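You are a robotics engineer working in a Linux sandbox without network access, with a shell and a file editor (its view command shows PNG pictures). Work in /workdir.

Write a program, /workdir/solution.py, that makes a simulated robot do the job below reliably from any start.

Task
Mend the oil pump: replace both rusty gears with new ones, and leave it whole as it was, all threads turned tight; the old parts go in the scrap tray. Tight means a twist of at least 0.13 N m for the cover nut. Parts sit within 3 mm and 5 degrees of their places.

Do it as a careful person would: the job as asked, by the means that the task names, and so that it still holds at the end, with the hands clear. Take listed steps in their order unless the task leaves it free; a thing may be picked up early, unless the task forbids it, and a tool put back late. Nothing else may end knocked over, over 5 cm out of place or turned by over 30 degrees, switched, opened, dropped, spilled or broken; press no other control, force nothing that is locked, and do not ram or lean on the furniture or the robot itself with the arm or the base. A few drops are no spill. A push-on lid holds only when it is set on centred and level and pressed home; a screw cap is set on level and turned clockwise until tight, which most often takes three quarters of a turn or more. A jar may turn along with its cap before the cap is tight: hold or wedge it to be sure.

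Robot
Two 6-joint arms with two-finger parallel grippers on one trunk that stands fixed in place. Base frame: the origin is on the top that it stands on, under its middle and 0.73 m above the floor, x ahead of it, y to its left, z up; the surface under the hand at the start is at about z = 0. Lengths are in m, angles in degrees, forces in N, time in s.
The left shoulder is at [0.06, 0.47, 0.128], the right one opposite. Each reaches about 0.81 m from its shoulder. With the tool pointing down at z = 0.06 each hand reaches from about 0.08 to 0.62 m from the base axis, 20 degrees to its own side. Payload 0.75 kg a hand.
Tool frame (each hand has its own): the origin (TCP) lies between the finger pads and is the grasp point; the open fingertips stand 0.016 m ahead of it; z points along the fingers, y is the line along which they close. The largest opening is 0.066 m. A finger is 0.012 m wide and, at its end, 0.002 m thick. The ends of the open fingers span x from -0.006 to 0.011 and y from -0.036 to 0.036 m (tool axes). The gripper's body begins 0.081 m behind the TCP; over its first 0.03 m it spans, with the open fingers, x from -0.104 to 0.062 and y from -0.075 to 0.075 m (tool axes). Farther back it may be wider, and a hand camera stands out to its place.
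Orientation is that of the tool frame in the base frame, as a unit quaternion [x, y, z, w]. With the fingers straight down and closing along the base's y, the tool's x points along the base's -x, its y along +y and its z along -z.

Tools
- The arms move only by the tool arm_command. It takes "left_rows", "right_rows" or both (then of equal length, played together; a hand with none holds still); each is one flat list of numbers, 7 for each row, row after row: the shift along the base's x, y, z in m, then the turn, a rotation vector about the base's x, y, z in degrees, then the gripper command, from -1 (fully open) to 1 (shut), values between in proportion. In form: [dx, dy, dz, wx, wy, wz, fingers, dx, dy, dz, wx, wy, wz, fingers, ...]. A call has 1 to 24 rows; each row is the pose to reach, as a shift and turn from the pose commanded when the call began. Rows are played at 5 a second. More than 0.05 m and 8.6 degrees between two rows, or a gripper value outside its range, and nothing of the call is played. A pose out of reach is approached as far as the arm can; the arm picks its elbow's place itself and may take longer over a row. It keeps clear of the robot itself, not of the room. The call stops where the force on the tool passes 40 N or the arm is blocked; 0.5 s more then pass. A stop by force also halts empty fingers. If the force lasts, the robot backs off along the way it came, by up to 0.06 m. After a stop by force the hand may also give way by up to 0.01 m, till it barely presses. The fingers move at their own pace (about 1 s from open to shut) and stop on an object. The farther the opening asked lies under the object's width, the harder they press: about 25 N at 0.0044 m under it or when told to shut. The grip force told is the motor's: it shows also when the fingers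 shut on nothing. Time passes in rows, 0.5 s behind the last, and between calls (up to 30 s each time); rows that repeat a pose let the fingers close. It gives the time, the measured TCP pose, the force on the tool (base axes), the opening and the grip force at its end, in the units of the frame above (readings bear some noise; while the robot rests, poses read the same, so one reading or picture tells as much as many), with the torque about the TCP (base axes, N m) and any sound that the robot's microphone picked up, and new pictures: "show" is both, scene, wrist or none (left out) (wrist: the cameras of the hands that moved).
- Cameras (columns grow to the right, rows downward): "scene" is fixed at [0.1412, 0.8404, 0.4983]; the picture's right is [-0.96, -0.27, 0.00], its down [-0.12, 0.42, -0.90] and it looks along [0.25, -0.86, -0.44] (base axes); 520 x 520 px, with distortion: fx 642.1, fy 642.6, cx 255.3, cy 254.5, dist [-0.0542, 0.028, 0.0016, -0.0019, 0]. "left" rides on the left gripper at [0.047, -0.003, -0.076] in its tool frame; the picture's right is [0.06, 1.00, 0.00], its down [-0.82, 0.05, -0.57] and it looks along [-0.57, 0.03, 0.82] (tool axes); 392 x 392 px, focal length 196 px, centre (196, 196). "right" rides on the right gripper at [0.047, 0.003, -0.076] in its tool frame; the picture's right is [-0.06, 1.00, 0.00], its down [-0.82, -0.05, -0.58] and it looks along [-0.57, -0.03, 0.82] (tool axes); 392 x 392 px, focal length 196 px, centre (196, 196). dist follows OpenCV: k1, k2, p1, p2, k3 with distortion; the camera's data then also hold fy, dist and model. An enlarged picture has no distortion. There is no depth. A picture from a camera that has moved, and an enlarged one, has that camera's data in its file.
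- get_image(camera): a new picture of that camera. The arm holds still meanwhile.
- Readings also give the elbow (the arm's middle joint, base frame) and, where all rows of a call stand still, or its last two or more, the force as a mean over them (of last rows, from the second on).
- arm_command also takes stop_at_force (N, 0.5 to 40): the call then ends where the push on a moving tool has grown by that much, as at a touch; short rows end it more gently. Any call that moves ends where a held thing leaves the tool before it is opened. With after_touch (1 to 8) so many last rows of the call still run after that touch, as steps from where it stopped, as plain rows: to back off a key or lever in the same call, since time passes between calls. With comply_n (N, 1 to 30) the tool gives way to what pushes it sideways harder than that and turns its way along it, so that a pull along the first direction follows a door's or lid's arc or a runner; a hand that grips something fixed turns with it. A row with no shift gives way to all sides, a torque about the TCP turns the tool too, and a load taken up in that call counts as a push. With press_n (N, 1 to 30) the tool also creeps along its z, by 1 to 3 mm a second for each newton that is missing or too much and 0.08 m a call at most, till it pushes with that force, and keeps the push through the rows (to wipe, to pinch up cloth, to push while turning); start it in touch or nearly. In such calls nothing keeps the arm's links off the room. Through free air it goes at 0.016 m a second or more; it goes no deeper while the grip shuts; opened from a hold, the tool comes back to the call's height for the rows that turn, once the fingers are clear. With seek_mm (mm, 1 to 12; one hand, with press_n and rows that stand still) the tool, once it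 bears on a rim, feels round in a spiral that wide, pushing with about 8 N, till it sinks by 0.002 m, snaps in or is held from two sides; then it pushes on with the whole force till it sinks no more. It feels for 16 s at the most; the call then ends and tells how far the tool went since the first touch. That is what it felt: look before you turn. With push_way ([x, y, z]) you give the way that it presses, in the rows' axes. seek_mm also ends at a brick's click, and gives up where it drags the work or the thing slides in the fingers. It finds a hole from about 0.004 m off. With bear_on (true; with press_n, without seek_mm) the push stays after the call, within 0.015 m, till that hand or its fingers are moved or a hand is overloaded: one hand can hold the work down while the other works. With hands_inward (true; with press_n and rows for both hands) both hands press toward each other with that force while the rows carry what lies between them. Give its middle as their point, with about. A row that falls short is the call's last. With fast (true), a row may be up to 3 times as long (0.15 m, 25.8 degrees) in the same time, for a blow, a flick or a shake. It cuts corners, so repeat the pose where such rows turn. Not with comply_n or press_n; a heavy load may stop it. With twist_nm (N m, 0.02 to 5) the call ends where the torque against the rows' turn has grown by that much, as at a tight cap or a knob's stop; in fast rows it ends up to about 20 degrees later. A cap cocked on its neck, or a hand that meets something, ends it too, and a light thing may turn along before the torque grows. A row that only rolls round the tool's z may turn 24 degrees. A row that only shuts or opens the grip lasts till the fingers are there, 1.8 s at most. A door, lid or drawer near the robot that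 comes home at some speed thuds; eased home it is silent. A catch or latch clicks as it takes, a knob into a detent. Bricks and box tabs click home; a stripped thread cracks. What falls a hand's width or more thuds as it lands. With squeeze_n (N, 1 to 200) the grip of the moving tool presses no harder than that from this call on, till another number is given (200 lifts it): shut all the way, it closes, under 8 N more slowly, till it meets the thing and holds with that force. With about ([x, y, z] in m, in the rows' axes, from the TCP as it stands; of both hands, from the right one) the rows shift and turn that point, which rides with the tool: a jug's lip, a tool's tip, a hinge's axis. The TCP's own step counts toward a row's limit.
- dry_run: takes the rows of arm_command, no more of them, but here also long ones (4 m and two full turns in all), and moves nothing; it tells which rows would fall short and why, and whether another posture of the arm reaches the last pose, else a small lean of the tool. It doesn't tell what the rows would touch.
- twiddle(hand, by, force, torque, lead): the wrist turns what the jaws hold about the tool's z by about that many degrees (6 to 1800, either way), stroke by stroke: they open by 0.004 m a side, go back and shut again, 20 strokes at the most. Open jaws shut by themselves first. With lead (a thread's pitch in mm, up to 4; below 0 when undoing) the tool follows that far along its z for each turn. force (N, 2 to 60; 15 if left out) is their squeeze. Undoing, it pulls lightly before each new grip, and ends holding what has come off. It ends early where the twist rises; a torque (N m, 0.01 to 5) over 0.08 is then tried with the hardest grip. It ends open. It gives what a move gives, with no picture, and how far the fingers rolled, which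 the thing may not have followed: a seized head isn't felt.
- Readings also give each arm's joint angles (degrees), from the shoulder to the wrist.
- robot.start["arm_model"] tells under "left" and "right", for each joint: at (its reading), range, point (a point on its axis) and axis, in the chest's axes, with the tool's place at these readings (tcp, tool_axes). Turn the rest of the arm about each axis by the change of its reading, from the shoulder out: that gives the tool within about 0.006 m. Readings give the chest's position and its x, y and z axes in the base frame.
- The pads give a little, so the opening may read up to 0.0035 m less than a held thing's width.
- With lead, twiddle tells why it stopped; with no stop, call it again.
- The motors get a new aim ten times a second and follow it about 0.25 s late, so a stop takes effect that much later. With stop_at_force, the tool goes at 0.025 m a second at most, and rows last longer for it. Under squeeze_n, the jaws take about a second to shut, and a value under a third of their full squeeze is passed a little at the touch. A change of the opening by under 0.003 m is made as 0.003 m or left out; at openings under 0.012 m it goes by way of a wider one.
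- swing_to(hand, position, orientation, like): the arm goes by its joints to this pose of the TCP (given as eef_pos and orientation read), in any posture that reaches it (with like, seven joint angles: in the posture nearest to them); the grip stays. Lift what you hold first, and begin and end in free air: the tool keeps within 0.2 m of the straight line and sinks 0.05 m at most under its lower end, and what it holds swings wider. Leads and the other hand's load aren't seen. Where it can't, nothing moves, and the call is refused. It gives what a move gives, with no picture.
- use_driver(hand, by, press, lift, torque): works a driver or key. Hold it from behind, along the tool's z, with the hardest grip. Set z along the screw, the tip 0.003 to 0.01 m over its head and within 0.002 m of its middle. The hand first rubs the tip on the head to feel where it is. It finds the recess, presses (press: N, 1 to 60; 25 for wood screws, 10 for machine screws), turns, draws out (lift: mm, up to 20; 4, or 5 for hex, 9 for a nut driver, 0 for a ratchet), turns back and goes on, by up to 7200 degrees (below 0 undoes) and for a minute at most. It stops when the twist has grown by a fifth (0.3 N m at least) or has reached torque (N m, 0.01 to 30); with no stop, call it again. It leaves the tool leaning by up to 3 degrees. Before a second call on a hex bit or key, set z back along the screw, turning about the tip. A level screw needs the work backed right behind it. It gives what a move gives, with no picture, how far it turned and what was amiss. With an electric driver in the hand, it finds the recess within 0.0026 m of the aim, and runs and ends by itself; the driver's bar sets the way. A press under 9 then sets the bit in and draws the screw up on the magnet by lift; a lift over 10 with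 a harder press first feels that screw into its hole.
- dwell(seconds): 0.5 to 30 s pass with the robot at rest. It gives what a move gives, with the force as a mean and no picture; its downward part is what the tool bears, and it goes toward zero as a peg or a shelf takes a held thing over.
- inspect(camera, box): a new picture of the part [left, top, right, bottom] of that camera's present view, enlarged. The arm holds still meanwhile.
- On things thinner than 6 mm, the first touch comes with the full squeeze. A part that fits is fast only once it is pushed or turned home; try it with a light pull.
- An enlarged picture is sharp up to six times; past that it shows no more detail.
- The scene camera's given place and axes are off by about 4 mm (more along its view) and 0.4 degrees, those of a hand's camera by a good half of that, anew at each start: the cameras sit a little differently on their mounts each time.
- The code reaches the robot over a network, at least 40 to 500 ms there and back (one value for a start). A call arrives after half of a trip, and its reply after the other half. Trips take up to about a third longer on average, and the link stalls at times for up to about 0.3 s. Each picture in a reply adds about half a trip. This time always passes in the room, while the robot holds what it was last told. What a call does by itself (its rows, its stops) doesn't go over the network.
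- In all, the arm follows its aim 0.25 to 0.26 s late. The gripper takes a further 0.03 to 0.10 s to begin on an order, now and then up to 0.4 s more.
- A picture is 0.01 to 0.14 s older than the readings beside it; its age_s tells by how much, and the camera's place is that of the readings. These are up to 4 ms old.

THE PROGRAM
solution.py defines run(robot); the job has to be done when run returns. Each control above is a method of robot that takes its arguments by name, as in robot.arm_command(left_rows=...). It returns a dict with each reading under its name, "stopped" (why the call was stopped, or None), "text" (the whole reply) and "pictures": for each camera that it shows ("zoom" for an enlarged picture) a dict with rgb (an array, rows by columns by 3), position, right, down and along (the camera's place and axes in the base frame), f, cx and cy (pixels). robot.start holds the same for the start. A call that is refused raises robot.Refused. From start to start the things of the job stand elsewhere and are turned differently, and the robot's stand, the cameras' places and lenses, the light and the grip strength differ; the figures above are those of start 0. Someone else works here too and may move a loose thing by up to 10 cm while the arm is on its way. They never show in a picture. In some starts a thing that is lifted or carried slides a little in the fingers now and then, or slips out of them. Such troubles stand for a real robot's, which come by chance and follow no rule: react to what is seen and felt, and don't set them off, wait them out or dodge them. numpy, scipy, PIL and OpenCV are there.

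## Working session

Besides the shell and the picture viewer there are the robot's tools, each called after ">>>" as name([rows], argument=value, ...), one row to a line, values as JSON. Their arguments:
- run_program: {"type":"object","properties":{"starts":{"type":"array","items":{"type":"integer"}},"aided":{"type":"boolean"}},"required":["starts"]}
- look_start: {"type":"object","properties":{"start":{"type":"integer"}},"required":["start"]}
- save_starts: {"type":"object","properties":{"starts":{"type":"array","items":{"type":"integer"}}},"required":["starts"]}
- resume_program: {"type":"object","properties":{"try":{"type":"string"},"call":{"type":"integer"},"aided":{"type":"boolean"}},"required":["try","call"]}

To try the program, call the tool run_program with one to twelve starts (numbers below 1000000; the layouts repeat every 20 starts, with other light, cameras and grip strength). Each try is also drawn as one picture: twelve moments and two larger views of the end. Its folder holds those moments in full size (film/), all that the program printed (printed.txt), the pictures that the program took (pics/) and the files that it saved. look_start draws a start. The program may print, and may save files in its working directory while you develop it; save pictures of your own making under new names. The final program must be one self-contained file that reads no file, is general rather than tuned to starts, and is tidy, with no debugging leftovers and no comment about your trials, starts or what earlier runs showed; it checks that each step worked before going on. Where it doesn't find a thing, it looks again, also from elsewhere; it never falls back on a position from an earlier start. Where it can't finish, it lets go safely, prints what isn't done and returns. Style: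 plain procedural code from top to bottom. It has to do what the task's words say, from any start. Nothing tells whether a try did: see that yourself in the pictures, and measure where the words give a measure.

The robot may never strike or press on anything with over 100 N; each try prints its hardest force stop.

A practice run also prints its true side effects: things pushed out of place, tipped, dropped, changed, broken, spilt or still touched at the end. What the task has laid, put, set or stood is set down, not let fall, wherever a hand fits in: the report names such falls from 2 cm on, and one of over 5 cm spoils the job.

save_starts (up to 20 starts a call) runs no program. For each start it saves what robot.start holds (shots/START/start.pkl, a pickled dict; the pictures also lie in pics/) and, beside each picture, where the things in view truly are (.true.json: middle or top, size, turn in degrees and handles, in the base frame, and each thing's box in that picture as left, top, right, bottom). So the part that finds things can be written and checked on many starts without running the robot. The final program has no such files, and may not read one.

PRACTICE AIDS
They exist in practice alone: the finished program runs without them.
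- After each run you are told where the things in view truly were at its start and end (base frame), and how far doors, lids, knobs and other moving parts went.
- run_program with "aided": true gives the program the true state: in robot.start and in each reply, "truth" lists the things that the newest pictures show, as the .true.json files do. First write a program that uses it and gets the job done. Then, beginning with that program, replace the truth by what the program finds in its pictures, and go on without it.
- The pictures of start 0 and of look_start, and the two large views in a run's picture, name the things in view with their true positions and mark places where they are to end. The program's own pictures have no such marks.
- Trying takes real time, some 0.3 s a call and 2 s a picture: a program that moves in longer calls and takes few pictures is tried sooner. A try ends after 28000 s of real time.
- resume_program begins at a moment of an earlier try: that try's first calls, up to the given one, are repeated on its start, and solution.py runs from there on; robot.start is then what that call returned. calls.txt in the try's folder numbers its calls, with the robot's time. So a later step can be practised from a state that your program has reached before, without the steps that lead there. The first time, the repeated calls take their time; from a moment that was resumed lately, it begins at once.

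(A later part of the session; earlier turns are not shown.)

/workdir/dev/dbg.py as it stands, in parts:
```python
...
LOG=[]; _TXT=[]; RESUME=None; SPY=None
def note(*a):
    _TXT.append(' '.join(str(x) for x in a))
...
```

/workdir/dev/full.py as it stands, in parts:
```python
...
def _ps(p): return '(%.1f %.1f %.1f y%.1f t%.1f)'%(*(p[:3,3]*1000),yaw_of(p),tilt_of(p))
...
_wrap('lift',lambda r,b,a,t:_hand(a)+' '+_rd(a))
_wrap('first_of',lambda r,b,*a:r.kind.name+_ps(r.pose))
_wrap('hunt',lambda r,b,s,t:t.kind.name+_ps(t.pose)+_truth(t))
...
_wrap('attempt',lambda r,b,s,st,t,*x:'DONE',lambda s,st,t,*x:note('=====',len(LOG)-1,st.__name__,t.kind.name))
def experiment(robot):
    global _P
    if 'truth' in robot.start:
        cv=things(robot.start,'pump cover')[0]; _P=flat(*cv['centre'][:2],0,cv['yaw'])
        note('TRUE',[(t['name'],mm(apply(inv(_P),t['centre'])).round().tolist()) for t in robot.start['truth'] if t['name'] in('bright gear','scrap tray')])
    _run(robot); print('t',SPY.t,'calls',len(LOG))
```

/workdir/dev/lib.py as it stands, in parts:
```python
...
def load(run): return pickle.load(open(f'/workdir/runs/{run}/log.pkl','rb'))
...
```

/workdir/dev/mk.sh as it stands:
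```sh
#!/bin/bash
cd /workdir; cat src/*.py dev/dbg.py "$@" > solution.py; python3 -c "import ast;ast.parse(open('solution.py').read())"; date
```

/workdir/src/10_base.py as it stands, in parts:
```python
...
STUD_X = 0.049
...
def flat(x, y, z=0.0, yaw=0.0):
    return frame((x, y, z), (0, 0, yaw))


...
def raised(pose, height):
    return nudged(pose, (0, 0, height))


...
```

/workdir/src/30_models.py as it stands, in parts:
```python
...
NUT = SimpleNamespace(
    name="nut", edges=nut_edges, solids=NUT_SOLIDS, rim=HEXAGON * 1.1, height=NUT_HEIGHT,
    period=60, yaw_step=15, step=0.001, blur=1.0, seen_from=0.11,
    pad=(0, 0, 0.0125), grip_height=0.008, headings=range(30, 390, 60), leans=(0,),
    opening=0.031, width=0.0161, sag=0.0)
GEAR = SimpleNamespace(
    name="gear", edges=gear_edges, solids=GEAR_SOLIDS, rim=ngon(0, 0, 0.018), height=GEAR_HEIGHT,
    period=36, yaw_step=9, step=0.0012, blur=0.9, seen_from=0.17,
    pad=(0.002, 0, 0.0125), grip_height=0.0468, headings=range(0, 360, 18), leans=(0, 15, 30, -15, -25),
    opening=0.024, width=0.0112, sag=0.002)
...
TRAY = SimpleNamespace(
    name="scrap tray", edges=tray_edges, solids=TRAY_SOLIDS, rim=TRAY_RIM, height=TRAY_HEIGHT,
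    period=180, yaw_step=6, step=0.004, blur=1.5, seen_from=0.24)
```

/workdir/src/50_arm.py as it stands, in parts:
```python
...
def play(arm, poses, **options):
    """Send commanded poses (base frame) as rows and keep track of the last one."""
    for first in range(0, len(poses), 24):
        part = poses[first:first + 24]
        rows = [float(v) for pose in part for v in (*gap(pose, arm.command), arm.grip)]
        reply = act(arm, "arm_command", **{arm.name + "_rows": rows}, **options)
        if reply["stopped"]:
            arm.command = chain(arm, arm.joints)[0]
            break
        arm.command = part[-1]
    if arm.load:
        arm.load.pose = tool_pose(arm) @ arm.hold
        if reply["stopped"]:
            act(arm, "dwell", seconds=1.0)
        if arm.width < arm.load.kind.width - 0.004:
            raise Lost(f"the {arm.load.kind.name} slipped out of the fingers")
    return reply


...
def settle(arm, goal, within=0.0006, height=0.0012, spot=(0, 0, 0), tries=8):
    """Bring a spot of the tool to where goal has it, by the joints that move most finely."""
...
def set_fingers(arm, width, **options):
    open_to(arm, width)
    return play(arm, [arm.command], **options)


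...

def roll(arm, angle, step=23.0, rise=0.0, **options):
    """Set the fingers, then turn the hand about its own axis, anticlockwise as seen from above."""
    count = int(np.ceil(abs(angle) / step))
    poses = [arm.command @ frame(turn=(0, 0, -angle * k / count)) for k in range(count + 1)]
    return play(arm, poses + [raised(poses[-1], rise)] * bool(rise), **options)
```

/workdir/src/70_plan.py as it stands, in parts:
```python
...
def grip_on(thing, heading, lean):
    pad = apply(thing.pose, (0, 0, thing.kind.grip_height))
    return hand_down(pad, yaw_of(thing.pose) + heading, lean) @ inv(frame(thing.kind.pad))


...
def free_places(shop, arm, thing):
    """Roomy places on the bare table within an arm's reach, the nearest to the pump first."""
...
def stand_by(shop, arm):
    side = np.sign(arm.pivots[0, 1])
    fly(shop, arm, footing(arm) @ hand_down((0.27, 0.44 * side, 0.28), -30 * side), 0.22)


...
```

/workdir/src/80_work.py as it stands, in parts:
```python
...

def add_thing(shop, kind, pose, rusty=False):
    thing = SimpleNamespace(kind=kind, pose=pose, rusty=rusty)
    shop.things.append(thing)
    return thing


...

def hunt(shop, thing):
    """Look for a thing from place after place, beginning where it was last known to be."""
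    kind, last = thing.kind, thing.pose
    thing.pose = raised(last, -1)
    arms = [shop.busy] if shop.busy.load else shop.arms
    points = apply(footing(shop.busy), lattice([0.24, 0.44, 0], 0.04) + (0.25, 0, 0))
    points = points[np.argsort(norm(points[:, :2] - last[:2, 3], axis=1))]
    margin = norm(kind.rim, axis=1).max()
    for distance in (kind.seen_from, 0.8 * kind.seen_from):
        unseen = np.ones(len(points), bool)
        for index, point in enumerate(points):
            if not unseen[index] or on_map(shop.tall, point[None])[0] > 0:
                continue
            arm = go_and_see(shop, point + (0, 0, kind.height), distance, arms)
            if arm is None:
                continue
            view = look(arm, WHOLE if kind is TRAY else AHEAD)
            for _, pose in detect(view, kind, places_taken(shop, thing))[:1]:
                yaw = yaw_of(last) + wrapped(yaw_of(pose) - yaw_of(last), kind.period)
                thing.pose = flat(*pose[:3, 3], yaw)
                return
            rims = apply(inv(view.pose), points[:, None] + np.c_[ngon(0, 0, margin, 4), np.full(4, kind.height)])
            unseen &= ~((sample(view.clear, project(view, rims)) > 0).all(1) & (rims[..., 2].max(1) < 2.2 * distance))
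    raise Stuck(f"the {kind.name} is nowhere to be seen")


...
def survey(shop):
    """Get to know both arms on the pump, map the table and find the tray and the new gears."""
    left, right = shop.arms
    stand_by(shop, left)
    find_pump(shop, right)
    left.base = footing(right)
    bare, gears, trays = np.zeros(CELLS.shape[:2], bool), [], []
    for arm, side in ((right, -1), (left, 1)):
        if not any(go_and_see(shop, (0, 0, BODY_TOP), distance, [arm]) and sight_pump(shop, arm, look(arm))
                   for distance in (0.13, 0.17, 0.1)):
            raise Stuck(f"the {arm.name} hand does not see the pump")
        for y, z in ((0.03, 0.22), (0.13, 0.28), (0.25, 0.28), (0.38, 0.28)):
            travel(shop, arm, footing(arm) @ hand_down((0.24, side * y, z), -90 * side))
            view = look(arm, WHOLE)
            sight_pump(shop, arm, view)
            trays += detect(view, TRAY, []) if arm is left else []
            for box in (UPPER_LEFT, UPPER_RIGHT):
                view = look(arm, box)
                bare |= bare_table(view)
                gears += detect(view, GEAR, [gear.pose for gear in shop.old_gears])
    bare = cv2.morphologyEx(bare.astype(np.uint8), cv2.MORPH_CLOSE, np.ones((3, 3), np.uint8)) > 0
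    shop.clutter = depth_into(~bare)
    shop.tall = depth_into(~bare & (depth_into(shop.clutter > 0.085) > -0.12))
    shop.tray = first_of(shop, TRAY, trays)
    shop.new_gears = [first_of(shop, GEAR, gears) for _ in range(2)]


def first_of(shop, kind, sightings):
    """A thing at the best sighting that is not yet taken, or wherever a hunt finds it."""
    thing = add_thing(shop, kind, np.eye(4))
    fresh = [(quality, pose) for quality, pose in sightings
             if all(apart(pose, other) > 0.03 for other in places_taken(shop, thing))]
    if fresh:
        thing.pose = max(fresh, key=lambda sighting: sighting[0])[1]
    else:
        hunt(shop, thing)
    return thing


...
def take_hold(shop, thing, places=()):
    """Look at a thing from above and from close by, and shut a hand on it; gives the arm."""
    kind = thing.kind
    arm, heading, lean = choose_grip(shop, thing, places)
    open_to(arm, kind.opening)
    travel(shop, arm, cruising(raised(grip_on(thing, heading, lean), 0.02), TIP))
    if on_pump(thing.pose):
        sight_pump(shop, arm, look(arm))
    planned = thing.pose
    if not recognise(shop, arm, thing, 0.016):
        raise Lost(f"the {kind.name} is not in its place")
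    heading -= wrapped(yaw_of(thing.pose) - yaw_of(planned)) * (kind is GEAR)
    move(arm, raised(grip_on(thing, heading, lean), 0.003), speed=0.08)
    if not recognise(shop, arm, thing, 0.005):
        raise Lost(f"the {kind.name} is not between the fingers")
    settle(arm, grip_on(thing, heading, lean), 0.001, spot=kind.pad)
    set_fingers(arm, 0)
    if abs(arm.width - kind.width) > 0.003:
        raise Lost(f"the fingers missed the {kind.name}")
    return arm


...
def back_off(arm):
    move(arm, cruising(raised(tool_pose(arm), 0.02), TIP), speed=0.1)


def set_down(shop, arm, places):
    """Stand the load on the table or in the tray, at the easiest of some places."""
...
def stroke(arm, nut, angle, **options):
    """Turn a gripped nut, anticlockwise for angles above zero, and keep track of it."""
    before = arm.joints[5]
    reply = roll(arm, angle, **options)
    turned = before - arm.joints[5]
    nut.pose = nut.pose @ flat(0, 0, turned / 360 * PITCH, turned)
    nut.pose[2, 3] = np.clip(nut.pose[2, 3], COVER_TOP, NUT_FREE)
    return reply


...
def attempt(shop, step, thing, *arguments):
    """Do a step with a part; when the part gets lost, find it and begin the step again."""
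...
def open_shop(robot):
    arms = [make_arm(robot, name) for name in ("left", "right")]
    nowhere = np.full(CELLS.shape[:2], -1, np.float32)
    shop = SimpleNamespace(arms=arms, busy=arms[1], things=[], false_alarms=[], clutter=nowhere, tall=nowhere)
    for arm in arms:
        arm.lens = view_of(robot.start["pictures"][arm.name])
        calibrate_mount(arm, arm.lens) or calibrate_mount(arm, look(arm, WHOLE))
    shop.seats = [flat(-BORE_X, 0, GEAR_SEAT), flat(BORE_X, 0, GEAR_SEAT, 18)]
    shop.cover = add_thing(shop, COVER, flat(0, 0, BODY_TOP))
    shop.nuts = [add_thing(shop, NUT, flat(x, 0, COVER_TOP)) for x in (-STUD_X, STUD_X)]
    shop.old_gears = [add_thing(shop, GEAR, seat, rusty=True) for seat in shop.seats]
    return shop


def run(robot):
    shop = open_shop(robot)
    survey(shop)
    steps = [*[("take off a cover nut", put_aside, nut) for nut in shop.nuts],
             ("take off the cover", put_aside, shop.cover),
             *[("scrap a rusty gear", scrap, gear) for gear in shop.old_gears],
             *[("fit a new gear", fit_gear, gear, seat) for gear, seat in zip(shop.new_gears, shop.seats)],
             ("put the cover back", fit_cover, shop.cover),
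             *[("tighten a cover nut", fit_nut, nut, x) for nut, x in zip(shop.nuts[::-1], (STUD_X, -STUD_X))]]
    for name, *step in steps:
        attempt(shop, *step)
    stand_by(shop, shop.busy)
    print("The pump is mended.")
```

View /workdir/runs/014_start6/film.png

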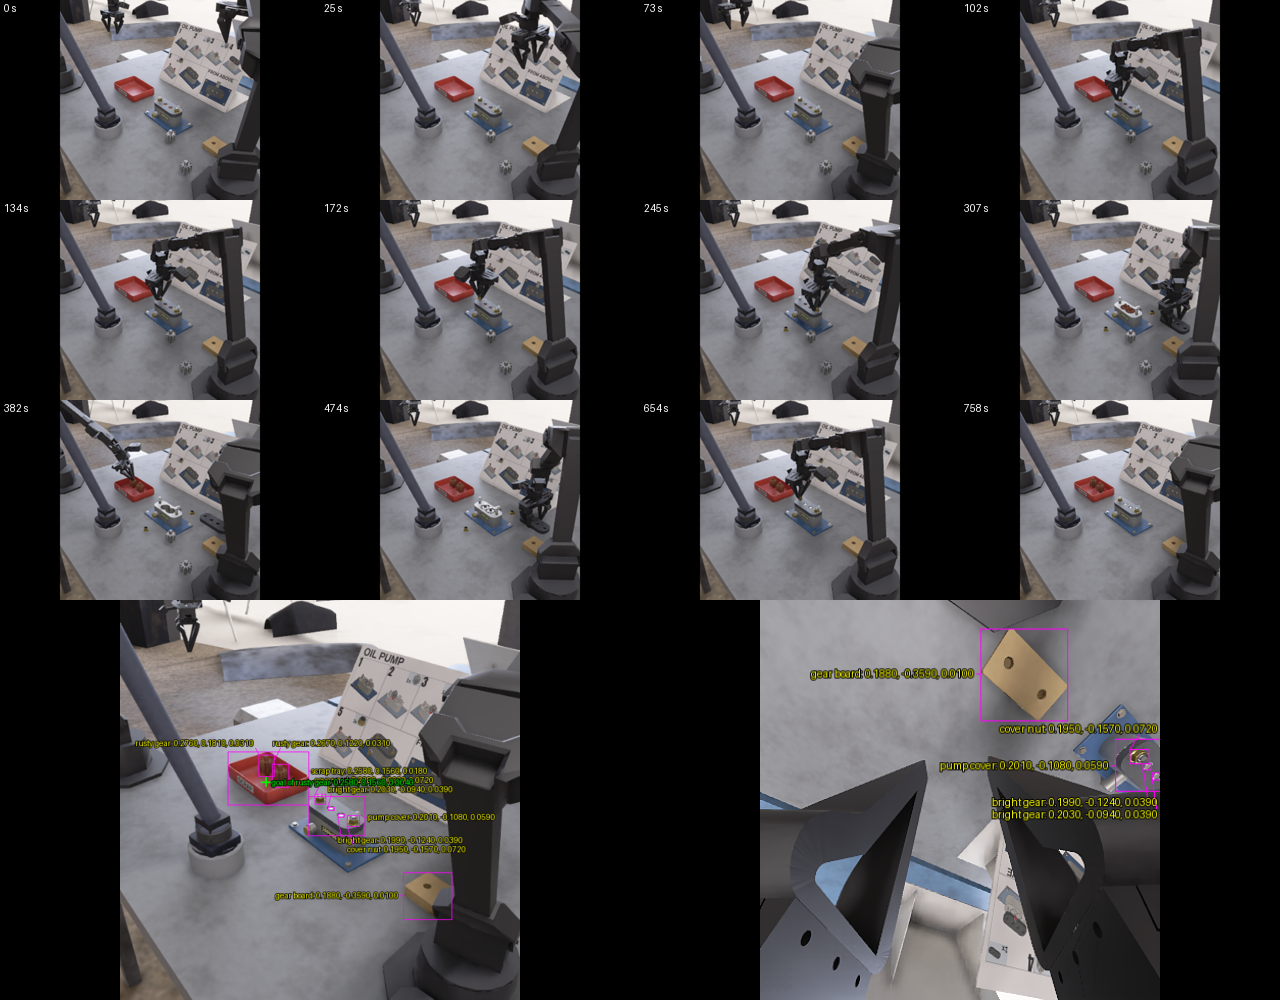

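```bash
cd /workdir && awk '/=====/{p=1} p' runs/014_start6/notes.txt | grep -v -E 'sight_pump True|stroke|settle True calls [012] ' | cut -c1-170 | sed -n '1,30p;48,200p'
```

```text
===== 40 put_aside nut
#40 t73 choose_grip right 150 0 
#41 t83 fly l (-558.9 -8.9 276.7) h68 lean1 q[8, -27, 107, 0, 101, -26] miss [-0.  -0.6  2.5  0.6 -0.   0.1] calls 1 
#42 t87 fly r (-49.5 0.8 110.6) h150 lean0 q[69, 18, 88, 1, 76, 18] miss [ 0.4 -0.8 -0.4  0.   0.1  0.1] calls 1 
#44 t87 recognise nut True 0.82 (-48.8 -0.3 66.3 y0.1 t0.1) ERR [ 0.7 -0.4  0.3] y0 tilt 0 
#46 t89 recognise nut True 0.81 (-48.7 -0.1 66.3 y0.3 t0.2) ERR [ 0.8 -0.2  0.2] y0 tilt 0 
#50 t94 settle True calls 4 miss [ 0.1 -0.9  0.  -0.1  0.6 -0.3] 
#51 t95 take_hold r (-49.7 -0.0 86.8) h151 lean0 q[69, 20, 90, 1, 72, 18] w16.1 F[0.7, -0.3, -0.8] M[0.18, 0.04, -0.01] 
#73 t148 settle True calls 3 miss [-0.8  0.  -0.1  0.4 -0.1  0.1] 
#85 t175 measure_hold True 0.81 change [-1.   0.3 -0.9 -0.4  0.3  0.5] (-46.9 -1.5 92.9 y67.6 t1.0) ERR [ 1.4 -0.9  0.8] y-0 tilt 0 
#85 t175 lift r (-47.1 0.1 112.5) h-82 lean0 q[69, 18, 89, 1, 76, -110] w16.1 F[0.6, 3.0, -1.4] M[0.08, -0.11, -0.01] 
#85 t175 free_places (0.0 -105.0 0.0 y0.0 t0.0) 
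#88 t184 fly r (2.6 -106.1 39.5) h151 lean1 q[84, 13, 111, 0, 58, 33] miss [-1.  -0.1  0.2 -0.1  0.4  0.1] calls 3 
#89 t184 measure_hold True 0.81 change [-0.1  0.   0.2  0.  -0.2 -0.7] (0.8 -104.4 19.5 y-59.4 t0.4) ERR [-0.5 -1.6  1.5] y-0 tilt 1 
#92 t189 lower above 0.9 calls 2 miss [ 1.7  0.2 -0.8 -0.  -0.5 -0. ] w16.1 F[0.0, -2.3, 9.7] M[-0.24, -0.04, -0.01] 
#96 t193 recognise nut True 0.78 (-1.6 -104.6 0.2 y-59.5 t0.1) ERR [-1.  -1.5  0.2] y1 tilt 0 
#96 t193 attempt DONE 
===== 96 put_aside nut
#96 t193 choose_grip right 150 0 
#97 t195 fly r (47.7 0.0 110.6) h150 lean0 q[65, 1, 111, 1, 69, 15] miss [ 1.3 -0.  -0.2 -0.1 -0.1 -0.1] calls 1 
#99 t195 recognise nut True 0.8 (49.5 -0.2 66.5 y0.2 t0.1) ERR [ 1.1 -0.9  0.5] y0 tilt 0 
#101 t197 recognise nut True 0.81 (49.5 -0.3 66.5 y0.4 t0.3) ERR [ 1.2 -1.1  0.5] y0 tilt 0 
#103 t200 take_hold r (49.3 -0.3 87.6) h150 lean0 q[66, 3, 114, 1, 65, 15] w16.1 F[1.9, 2.9, 2.6] M[-0.08, 0.02, 0.05] 
#132 t272 measure_hold True 0.81 change [-0.5 -0.  -1.6  0.4  0.3 -0.8] (53.0 -1.9 94.5 y7.6 t1.0) ERR [ 0.4 -1.3  1.4] y-0 tilt 1 
#132 t272 lift r (53.2 -2.2 113.5) h-142 lean0 q[66, 0, 112, 0, 69, -53] w16.1 F[-0.3, -0.6, -2.3] M[0.06, -0.09, 0.01] 
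#132 t272 free_places (30.0 105.0 0.0 y0.0 t0.0) 
#134 t276 fly r (29.1 104.7 40.1) h-150 lean1 q[52, 18, 104, 2, 60, -60] miss [ 1.1  0.4 -1.2 -0.   0.  -0.2] calls 2 
#135 t276 measure_hold True 0.81 change [-0.3 -0.   0.5  0.  -0.2 -0. ] (28.7 104.5 20.8 y0.2 t0.2) ERR [ 1.  -0.4 -0.2] y0 tilt 0 
#138 t281 lower above -0.5 calls 2 miss [ 1.6 -1.2  0.5 -0.5 -0.3 -0.2] w16.1 F[1.3, 0.5, 8.0] M[-0.21, 0.26, -0.01] 
#142 t285 recognise nut True 0.8 (28.7 106.5 0.1 y0.5 t0.1) ERR [ 2.3 -0.2  0. ] y1 tilt 0 
#163 t317 fly r (319.3 103.6 279.7) h128 lean1 q[9, -27, 107, 0, 102, -20] miss [ 0.8 -0.6  2.5 -0.3  0.   0.1] calls 1 
#164 t322 fly l (-20.0 0.2 112.3) h-0 lean30 q[71, 29, 75, 17, 50, -39] miss [ 0.2 -0.2 -2.  -0.  -0.1  0.2] calls 1 
#166 t322 recognise gear True 0.67 (-15.7 0.0 12.8 y0.0 t0.1) ERR [-0.6  0.1  0.8] y0 tilt 0 
#168 t324 recognise gear True 0.64 (-15.4 -0.4 12.8 y0.1 t0.1) ERR [-0.3 -0.3  0.8] y0 tilt 0 
#175 t333 settle True calls 7 miss [-0.1  0.1 -1.1 -0.2 -0.5  0.1] 
#176 t334 take_hold l (-20.2 -0.3 72.3) h-0 lean29 q[71, 32, 79, 18, 44, -41] w10.9 F[-0.9, 3.6, -0.3] M[-0.09, 0.06, 0.02] cpu 2.7
#178 t338 measure_hold True 0.69 change [-0.6  0.4  1.2 -0.3 -0.6  0.1] (-14.7 -0.4 87.3 y0.3 t0.1) ERR [ 0.4 -0.3  0.3] y0 tilt 0 
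#178 t338 lift l (-19.8 -0.5 147.6) h0 lean29 q[72, 28, 70, 14, 57, -36] w10.9 F[-0.6, -1.3, -4.4] M[-0.23, -0.12, 0.05] 
#179 t341 fly l (-249.1 25.9 187.2) h44 lean29 q[61, -10, 114, -5, 48, 6] miss [ 0.5  0.   1.2  0.2 -0.  -0.1] calls 1 
#180 t341 recognise scrap tray True 0.85 (-269.8 21.0 0.1 y-0.4 t0.0) ERR [ 0.4  2.4 -0.4] y-0 tilt 0 
#181 t344 fly l (-243.2 29.6 84.4) h44 lean28 q[61, 0, 125, -9, 28, 10] miss [-0.2 -0.4 -0.   0.1 -0.1  0. ] calls 1 
#182 t344 measure_hold True 0.75 change [-0.3  0.2  0.2 -0.2 -0.5 -0.1] (-239.8 33.6 23.8 y44.7 t0.2) ERR [0.8 2.6 1.8] y-0 tilt 0 
#185 t348 lower above 1.7 calls 2 miss [-2.7 -2.1 -1.7 -0.7  0.8  0.3] w10.9 F[-1.3, 2.8, 2.4] M[-0.27, -0.22, -0.06] 
#189 t352 recognise gear True 0.68 (-237.4 35.1 4.3 y43.7 t0.1) ERR [0.5 1.8 0.3] y-0 tilt 0 
#189 t352 attempt DONE cpu 3.6
===== 189 scrap gear
#189 t352 choose_grip left 0 30 
#190 t357 fly l (12.0 -2.2 115.5) h18 lean31 q[76, 33, 69, 2, 48, -9] miss [-1.   0.8 -5.2 -0.1  0.6 -0. ] calls 1 
#192 t357 recognise gear True 0.68 (15.3 -0.0 12.5 y18.4 t0.1) ERR [ 0.1 -0.1  0.5] y-1 tilt 0 
#194 t359 recognise gear True 0.72 (16.2 -0.2 12.4 y18.6 t0.1) ERR [ 1.  -0.3  0.4] y-0 tilt 0 
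#199 t365 settle True calls 5 miss [ 0.3 -0.8 -0.8 -0.3  0.3 -0.2] 
#200 t366 take_hold l (11.9 -1.8 72.1) h18 lean30 q[76, 35, 73, 2, 42, -9] w10.9 F[-0.3, -1.4, 3.5] M[0.25, 0.24, -0.04] cpu 1.5
#202 t370 measure_hold True 0.75 change [-1.3  0.1  0.6 -0.4 -1.6  0.1] (15.9 0.7 84.6 y18.8 t0.6) ERR [-0.4  0.2  0.6] y-0 tilt 0 
#202 t370 lift l (11.5 -1.2 144.3) h18 lean29 q[76, 33, 63, 1, 55, -8] w10.9 F[1.7, -9.4, -0.2] M[0.23, 0.09, 0.01] 
#204 t375 fly l (-302.7 30.1 186.1) h44 lean28 q[53, -17, 121, 1, 48, -6] miss [-0.2  0.1  1.7  0.2 -0.1  0.2] calls 2 
#205 t375 recognise scrap tray True 0.83 (-268.5 21.6 -0.0 y-0.3 t0.1) ERR [ 1.7  3.  -0.5] y-0 tilt 0 
#206 t377 fly l (-301.6 31.1 81.4) h44 lean28 q[53, -7, 134, 0, 26, -5] miss [ 0.1 -0.3  2.4  0.1 -0.3 -0. ] calls 1 
#207 t377 measure_hold True 0.76 change [ 0.  -0.1 -0.2  0.1 -0.2  0.2] (-299.1 33.9 21.9 y44.7 t0.3) ERR [1.2 3.4 1.9] y-0 tilt 1 
#210 t382 lower above 2.0 calls 2 miss [-2.6 -3.1 -2.  -0.8  0.7  0. ] w10.9 F[0.0, 0.6, 7.7] M[0.08, 0.12, 0.01] 
#214 t385 recognise gear True 0.71 (-296.5 37.6 4.3 y44.8 t0.1) ERR [1.1 3.7 0.3] y-0 tilt 0 
#214 t385 attempt DONE cpu 2.3
===== 214 fit_gear gear
#214 t385 choose_grip right 162 0 
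#215 t389 fly l (-556.9 -5.9 275.3) h68 lean0 q[8, -27, 107, 0, 100, -26] miss [-0.5 -1.8  2.5  0.1 -0.1  0.2] calls 1 
#218 t398 fly r (105.5 -75.6 109.8) h-174 lean0 q[77, -11, 126, 1, 67, -9] miss [ 1.1 -1.6  0.5 -0.1 -0.1  0.1] calls 3 
#219 t398 recognise gear True 0.65 (107.0 -78.9 0.2 y23.7 t0.1) ERR [-0.7 -2.1  0.2] y-0 tilt 0 
#221 t400 recognise gear True 0.63 (106.7 -78.9 0.3 y23.6 t0.1) ERR [-1.  -2.2  0.3] y-0 tilt 0 
#223 t403 take_hold r (104.2 -78.6 59.6) h-174 lean1 q[78, -6, 131, 1, 57, -9] w11.1 F[1.3, 2.6, 0.4] M[-0.18, 0.13, -0.01] 
#225 t405 measure_hold True 0.62 change [ 0.1 -0.7 -0.1 -0.2  0.2 -0. ] (107.0 -77.9 95.6 y23.7 t0.2) ERR [-0.7 -2.2  1.6] y-0 tilt 0 
#225 t405 lift r (104.4 -78.5 154.8) h-174 lean1 q[78, -14, 119, 0, 77, -9] w11.1 F[-0.4, 0.3, -1.0] M[-0.12, 0.08, 0.0] 
#226 t408 fly r (-16.8 0.7 154.8) h162 lean1 q[68, 10, 90, 1, 81, 5] miss [-0.8 -0.2 -1.6  0.   0.1 -0. ] calls 1 
#227 t408 measure_hold True 0.64 change [ 0.1  0.1 -0.2 -0.1 -0.  -0.2] (-14.5 0.2 95.6 y0.2 t0.1) ERR [ 0.7 -0.6  0.6] y0 tilt 0 
#230 t410 measure_hold True 0.7 change [ 0.  0.  0. -0.  0.  0.] (-15.6 1.1 43.6 y0.2 t0.1) ERR [-0.2 -0.9 -0.4] y0 tilt 0 
#237 t418 settle True calls 6 miss [ 0.2 -0.2 -0.3 -0.2  0.3 -0.4] 
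#243 t427 lower above 0.1 calls 6 miss [ 0.5 -0.2 -0.1 -0.2 -0.4  0. ] w11.1 F[-1.7, -1.7, 10.2] M[-0.22, 0.06, 0.0] 
#248 t431 recognise gear True 0.74 (-15.7 0.1 12.6 y0.2 t0.3) ERR [ 0.7 -0.7  0.6] y0 tilt 0 
#248 t431 attempt DONE cpu 1.9
===== 248 fit_gear gear
#248 t431 choose_grip right 180 -25 
#249 t435 fly r (236.7 -136.8 110.3) h-172 lean24 q[95, -18, 136, 2, 88, 5] miss [ 1.6 -0.3  0.   0.1 -0.6  0.2] calls 1 
#250 t435 recognise gear True 0.74 (242.5 -137.4 0.2 y8.0 t0.1) ERR [-1.4 -4.1  0.2] y-0 tilt 0 
#252 t437 recognise gear True 0.68 (241.9 -137.2 0.2 y8.0 t0.2) ERR [-1.9 -3.9  0.2] y0 tilt 0 
#255 t441 settle True calls 3 miss [ 0.3  0.2 -0.2 -0.2  0.2 -0.1] 
#256 t442 take_hold r (234.6 -138.3 57.7) h-171 lean25 q[95, -11, 141, 2, 76, 5] w11.1 F[0.2, 0.2, 0.3] M[-0.02, -0.03, 0.0] 
#258 t444 measure_hold True 0.74 change [-0.  -0.  -0.1 -0.1 -0.  -0.3] (243.2 -135.8 95.2 y8.3 t0.2) ERR [-0.5 -3.4  1.2] y0 tilt 0 
#258 t444 lift r (236.0 -137.1 152.6) h-171 lean25 q[95, -22, 130, 2, 98, 5] w11.1 F[-0.7, -1.5, -2.2] M[0.2, -0.05, 0.02] 
#259 t448 fly r (8.5 -3.8 153.5) h-161 lean25 q[74, 20, 80, -11, 104, -26] miss [-0.2  1.2 -2.2 -0.1 -0.  -0.2] calls 1 
#260 t448 measure_hold True 0.69 change [-0.  -0.  -0.2  0.  -0.1  0.1] (15.1 -0.7 96.4 y18.1 t0.3) ERR [ 1.  -0.9 -0.6] y0 tilt 0 
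#263 t450 measure_hold True 0.71 change [ 0. -0. -0.  0.  0. -0.] (14.9 -0.9 43.5 y18.2 t0.1) ERR [ 0.8 -0.9 -0.5] y0 tilt 1 
#272 t463 lower above -0.3 calls 6 miss [ 0.1  0.4  0.3 -0.2 -0.2 -0.1] w11.1 F[-1.4, 0.7, 12.4] M[-0.07, 0.11, -0.06] 
#277 t467 recognise gear True 0.83 (14.8 -0.0 12.1 y18.2 t0.1) ERR [-0.4 -0.1  0.1] y0 tilt 0 
#277 t467 attempt DONE 
===== 277 fit_cover cover
#277 t467 choose_grip right 180 0 
#278 t470 fly r (130.4 121.9 109.6) h-179 lean0 q[40, -1, 114, 1, 68, -41] miss [ 1.2 -0.6  0.6 -0.1  0.  -0.3] calls 1 
#279 t470 recognise cover True 0.67 (133.6 121.7 0.1 y0.2 t0.3) ERR [1.3 0.1 0.1] y0 tilt 0 
#281 t473 recognise cover True 0.7 (133.6 121.9 0.1 y0.2 t0.2) ERR [1.2 0.3 0.1] y0 tilt 0 
#283 t476 take_hold r (131.0 121.7 19.3) h-180 lean0 q[41, 9, 122, 1, 51, -41] w53.9 F[0.3, -0.2, 0.3] M[0.09, -0.16, -0.02] 
#285 t478 measure_hold True 0.75 change [-0.   0.1  0.   0.  -0.2 -0. ] (135.3 121.4 96.1 y0.1 t0.1) ERR [ 1.  -0.5  1.1] y0 tilt 0 
#285 t478 lift r (132.6 121.2 115.2) h-180 lean1 q[40, -1, 114, 1, 70, -41] w53.9 F[0.9, 0.7, -3.4] M[-0.03, -0.04, 0.05] 
#286 t481 fly r (-0.5 -1.0 115.5) h180 lean1 q[68, 10, 99, 1, 74, -13] miss [-2.2  0.9 -2.3  0.1  0.4  0. ] calls 1 
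#287 t481 measure_hold True 0.78 change [-0.  -0.  -0.   0.2 -0.1 -0. ] (2.2 -0.4 96.4 y-0.1 t0.4) ERR [ 0.2 -0.7  0.4] y-0 tilt 1 
#288 t481 sight_pump False 0.0 moved [0. 0. 0. 0. 0. 0.] 
#290 t483 measure_hold True 0.79 change [ 0.   0.  -0.  -0.2 -0.  -0. ] (-0.3 0.2 86.9 y0.0 t0.2) ERR [-0.2 -0.8 -0.1] y0 tilt 1 
#291 t483 sight_pump False 0.0 moved [0. 0. 0. 0. 0. 0.] 
#297 t490 settle True calls 6 miss [ 0.5 -0.1 -0.8  0.2  1.1 -0.2] 
#304 t501 lower above 0.2 calls 7 miss [ 1.1  0.2 -0.2  0.1 -0.3 -0. ] w53.9 F[-0.3, -0.2, 9.2] M[-0.34, 0.41, 0.03] 
#309 t506 recognise cover True 0.78 (-0.0 0.0 52.1 y0.1 t0.4) ERR [1.  0.2 0.1] y0 tilt 0 
#309 t506 attempt DONE 
===== 309 fit_nut nut
#309 t506 choose_grip right 210 0 
#310 t508 fly r (27.9 107.1 108.9) h-150 lean1 q[52, 12, 97, 1, 72, -59] miss [ 0.8 -0.6  1.4 -0.4 -0.4  0.2] calls 1 
#311 t508 recognise nut True 0.81 (29.0 106.8 0.1 y0.6 t0.1) ERR [2.6 0.1 0.1] y1 tilt 0 
#313 t511 recognise nut True 0.8 (28.6 106.7 0.0 y0.3 t0.2) ERR [ 2.3  0.  -0. ] y0 tilt 0 
#315 t514 take_hold r (28.5 107.7 20.3) h-150 lean0 q[52, 20, 105, 1, 57, -59] w16.1 F[0.8, 0.7, -0.6] M[-0.13, 0.16, 0.0] 
#317 t516 measure_hold True 0.81 change [-0.  -1.2  0.   0.4  0.2  0.1] (27.1 108.0 91.9 y0.5 t0.8) ERR [ 2.  -0.7  0.9] y-1 tilt 0 
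#317 t516 lift r (27.7 107.8 112.2) h-150 lean1 q[52, 12, 97, 0, 72, -59] w16.1 F[1.2, 1.1, -2.2] M[-0.04, -0.03, 0.01] 
#318 t518 fly r (46.9 0.6 113.9) h-150 lean0 q[65, 1, 111, 1, 70, -45] miss [ 2.4 -0.6  0.4 -0.2 -0.3 -0. ] calls 1 
#319 t518 measure_hold True 0.8 change [ 0.   0.  -0.2 -0.1 -0.1 -0. ] (46.4 0.6 93.6 y0.1 t0.4) ERR [ 0.2 -0.8  0.6] y0 tilt 0 
#322 t520 measure_hold True 0.81 change [ 0.2  0.1 -0.2 -0.4  0.3 -0.2] (48.7 -0.3 84.9 y0.2 t0.4) ERR [ 1.3 -0.9  0.8] y0 tilt 1 
#325 t523 lower above 0.3 calls 2 miss [-0.9 -0.2 -0.3 -0.  -0.  -0. ] w16.1 F[-2.5, -5.6, 15.1] M[-0.19, 0.03, 0.02] 
# 357 STOPPED stopped in row 5 (right hand): the torque grew by the amount asked; the commanded pose is now the measured one
# 357 arm_command stopped in row 5 (right hand): the torque grew by the amount asked; the commanded pose is now the measured one
#363 t610 recognise nut True 0.81 (49.5 -0.2 66.5 y-5.5 t0.4) ERR [ 1.2 -1.   0.4] y0 tilt 0 
#363 t610 attempt DONE 
===== 363 fit_nut nut
#363 t610 choose_grip right 210 0 
#365 t617 fly r (-1.7 -103.6 114.3) h151 lean1 q[82, 8, 102, 2, 73, 30] miss [ 0.1 -1.  -4.   0.9  1.2 -0.8] calls 2 
#366 t617 recognise nut True 0.8 (-1.4 -104.2 0.2 y-60.0 t0.1) ERR [-0.7 -1.1  0.2] y0 tilt 0 
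#368 t620 recognise nut True 0.8 (-1.6 -104.1 0.1 y-59.7 t0.2) ERR [-0.9 -1.   0.1] y0 tilt 0 
#373 t627 settle True calls 5 miss [ 0.1  0.4 -0.4  0.4 -0.  -0.4] 
#374 t628 take_hold r (-1.7 -104.8 20.9) h151 lean1 q[83, 16, 111, 2, 55, 31] w16.1 F[0.9, 0.8, 0.2] M[-0.17, 0.01, 0.02] 
#376 t630 measure_hold True 0.81 change [ 0.4  0.6 -0.4 -0.4  0.2 -0.7] (-2.5 -105.7 93.6 y-58.9 t0.8) ERR [-0.2 -0.2  0.5] y0 tilt 1 
#376 t630 lift r (-2.7 -105.4 114.1) h151 lean1 q[83, 8, 103, 2, 72, 31] w16.1 F[0.6, 2.4, 0.1] M[-0.17, -0.05, 0.04] 
#377 t634 fly r (-50.2 -2.0 114.9) h-150 lean1 q[70, 19, 86, 0, 78, -41] miss [ 1.1  1.8 -0.4 -0.2  1.  -0.4] calls 1 
#378 t634 measure_hold True 0.8 change [-0.3 -0.1  0.4  0.8 -0.3  0.2] (-50.8 -1.5 93.9 y0.2 t0.9) ERR [ 0.5 -0.5 -0.2] y0 tilt 1 
#381 t636 measure_hold True 0.81 change [-0.   0.  -0.  -0.1 -0.2 -0.1] (-50.7 -1.6 86.1 y0.3 t0.4) ERR [ 0.6 -0.5  0.1] y-1 tilt 1 
#386 t641 settle True calls 4 miss [ 0.7  0.6 -0.3 -0.2  1.   0.1] 
#387 t642 lower above 6.7 calls 1 miss [ 1.9  0.8 -6.7 -0.2 -0.6 -0.1] w16.1 F[-2.1, -4.4, 1.2] M[0.09, 0.0, -0.01] 
#389 t644 measure_hold True 0.81 change [ 0.1  0.   1.8 -0.3  1.9  0.1] (-50.9 0.4 84.4 y0.0 t2.0) ERR [0.4 0.4 0.3] y0 tilt 3 
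#395 t651 lower above 0.3 calls 3 miss [-0.2  0.4 -0.3 -0.  -0.2 -0. ] w16.1 F[-2.6, -7.3, 7.6] M[0.08, -0.09, -0.03] 
#402 t666 settle True calls 5 miss [ 0.3 -0.8 -1.1 -0.5 -0.5  0. ] 
#413 t690 settle True calls 3 miss [ 1.  -0.6  0.1 -0.6 -0.1 -0.2] 
# 436 STOPPED stopped in row 5 (right hand): the torque grew by the amount asked; the commanded pose is now the measured one
# 436 arm_command stopped in row 5 (right hand): the torque grew by the amount asked; the commanded pose is now the measured one
#443 t753 recognise nut True 0.81 (-49.2 -0.1 67.1 y-4.9 t0.1) ERR [ 0.2 -0.3  1. ] y0 tilt 0 
#443 t753 attempt DONE 
#444 t758 fly r (317.3 104.8 280.8) h129 lean2 q[8, -25, 105, 1, 104, -21] miss [ 2.3 -1.   1.1  2.3 -0.3 -0.8] calls 1 
```

```bash
cd /workdir && python3 - <<'E'
s=open('src/80_work.py').read()
s=s.replace('arm.joints[5]','wrist(arm)')
s=s.replace("settle(arm, grip_on(thing, heading, lean), 0.001, spot=kind.pad)","settle(arm, grip_on(thing, heading, lean), 0.0013, spot=kind.pad)")
a=s.index('def run(robot):')
s=s[:a]+'''def give_up(shop):
    """Set down what is held, open the hand and take it away."""
    arm = shop.busy
    try:
        if arm.load:
            back_off(arm)
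            set_down(shop, arm, free_places(shop, arm, arm.load))
    except (Stuck, Lost, arm.robot.Refused):
        pass
    arm.load = None
    set_fingers(arm, max(arm.width, NUT.opening))
    back_off(arm)


def run(robot):
    shop = open_shop(robot)
    steps = [*[("take off a cover nut", put_aside, nut) for nut in shop.nuts],
             ("take off the cover", put_aside, shop.cover),
             *[("scrap a rusty gear", scrap, gear) for gear in shop.old_gears],
             *[("fit a new gear", fit_gear, gear, seat) for gear, seat in zip(shop.new_gears, shop.seats)],
             ("put the cover back", fit_cover, shop.cover),
             *[("tighten a cover nut", fit_nut, nut, x) for nut, x in zip(shop.nuts[::-1], (STUD_X, -STUD_X))]]
    try:
        survey(shop)
        while steps:
            attempt(shop, *steps[0][1:])
            steps.pop(0)
        stand_by(shop, shop.busy)
        print("The pump is mended.")
    except (Stuck, robot.Refused) as trouble:
        print(f"Stopped: {trouble}. Not done: {'; '.join(step[0] for step in steps) or 'nothing'}.")
        give_up(shop)
'''
s=s.replace('''    shop.old_gears = [add_thing(shop, GEAR, seat, rusty=True) for seat in shop.seats]
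''','''    shop.old_gears = [add_thing(shop, GEAR, seat, rusty=True) for seat in shop.seats]
    shop.new_gears = [add_thing(shop, GEAR, NOWHERE) for _ in shop.seats]
    shop.tray = add_thing(shop, TRAY, NOWHERE)
''')
s=s.replace('''    shop.tray = first_of(shop, TRAY, trays)
    shop.new_gears = [first_of(shop, GEAR, gears) for _ in range(2)]
''','''    first_of(shop, shop.tray, trays)
    for gear in shop.new_gears:
        first_of(shop, gear, gears)
''').replace('''def first_of(shop, kind, sightings):
    """A thing at the best sighting that is not yet taken, or wherever a hunt finds it."""
    thing = add_thing(shop, kind, np.eye(4))
''','''def first_of(shop, thing, sightings):
    """Take a thing to be at the best sighting that is not yet taken, or else hunt for it."""
''').replace('''        hunt(shop, thing)
    return thing
''','''        hunt(shop, thing)
''').replace('''def add_thing(''','''NOWHERE = flat(0, 0, -1)


def add_thing(''').replace("thing.pose = raised(last, -1)","thing.pose = NOWHERE")
open('src/80_work.py','w').write(s)
s=open('src/50_arm.py').read()
s=s.replace('''        if reply["stopped"]:
            arm.command = chain''','''        if reply["stopped"] or "out of reach" in reply["text"]:
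            arm.command = chain''')
s=s.replace('''def roll(arm''','''def wrist(arm):
    """How far the hand is rolled clockwise, as seen from above, from the middle of its range."""
    return arm.joints[5] * arm.axes[0, 2]


def roll(arm''')
open('src/50_arm.py','w').write(s)
s=open('dev/full.py').read()
s=s.replace("lambda r,b,*a:r.kind.name+_ps(r.pose))","lambda r,b,s,t,x:t.kind.name+_ps(t.pose))")
s=s.replace("def experiment(robot):","""_gu=give_up
def give_up(shop):
    import traceback; note('GIVE UP',traceback.format_exc()[-900:]); _gu(shop)
import builtins
def print(*a): note('PRINT #%d'%(len(LOG)-1),*a); builtins.print(*a)
def experiment(robot):""")
open('dev/full.py','w').write(s)
E
dev/mk.sh dev/full.py; python3 - <<'E'
import pickle
st=pickle.load(open('/workdir/shots/0/start.pkl','rb'))
for h in('left','right'): print(st['arm_model'][h]['axis'])
E
```

```text
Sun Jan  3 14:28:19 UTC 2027
[[0.0, 0.0, -1.0], [0.772, 0.6356, 0.0], [0.0, 0.0, 0.0], [0.772, 0.6356, 0.0], [-0.623, 0.7566, -0.1985], [0.7722, 0.6354, -0.0015], [0.0113, -0.0114, 0.9999]]
[[0.0, 0.0, 1.0], [-0.7986, 0.6019, 0.0], [0.0, 0.0, 0.0], [-0.7986, 0.6019, 0.0], [0.589, 0.7816, 0.2053], [-0.7987, 0.6017, 0.0012], [-0.0107, -0.0123, -0.9999]]
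```

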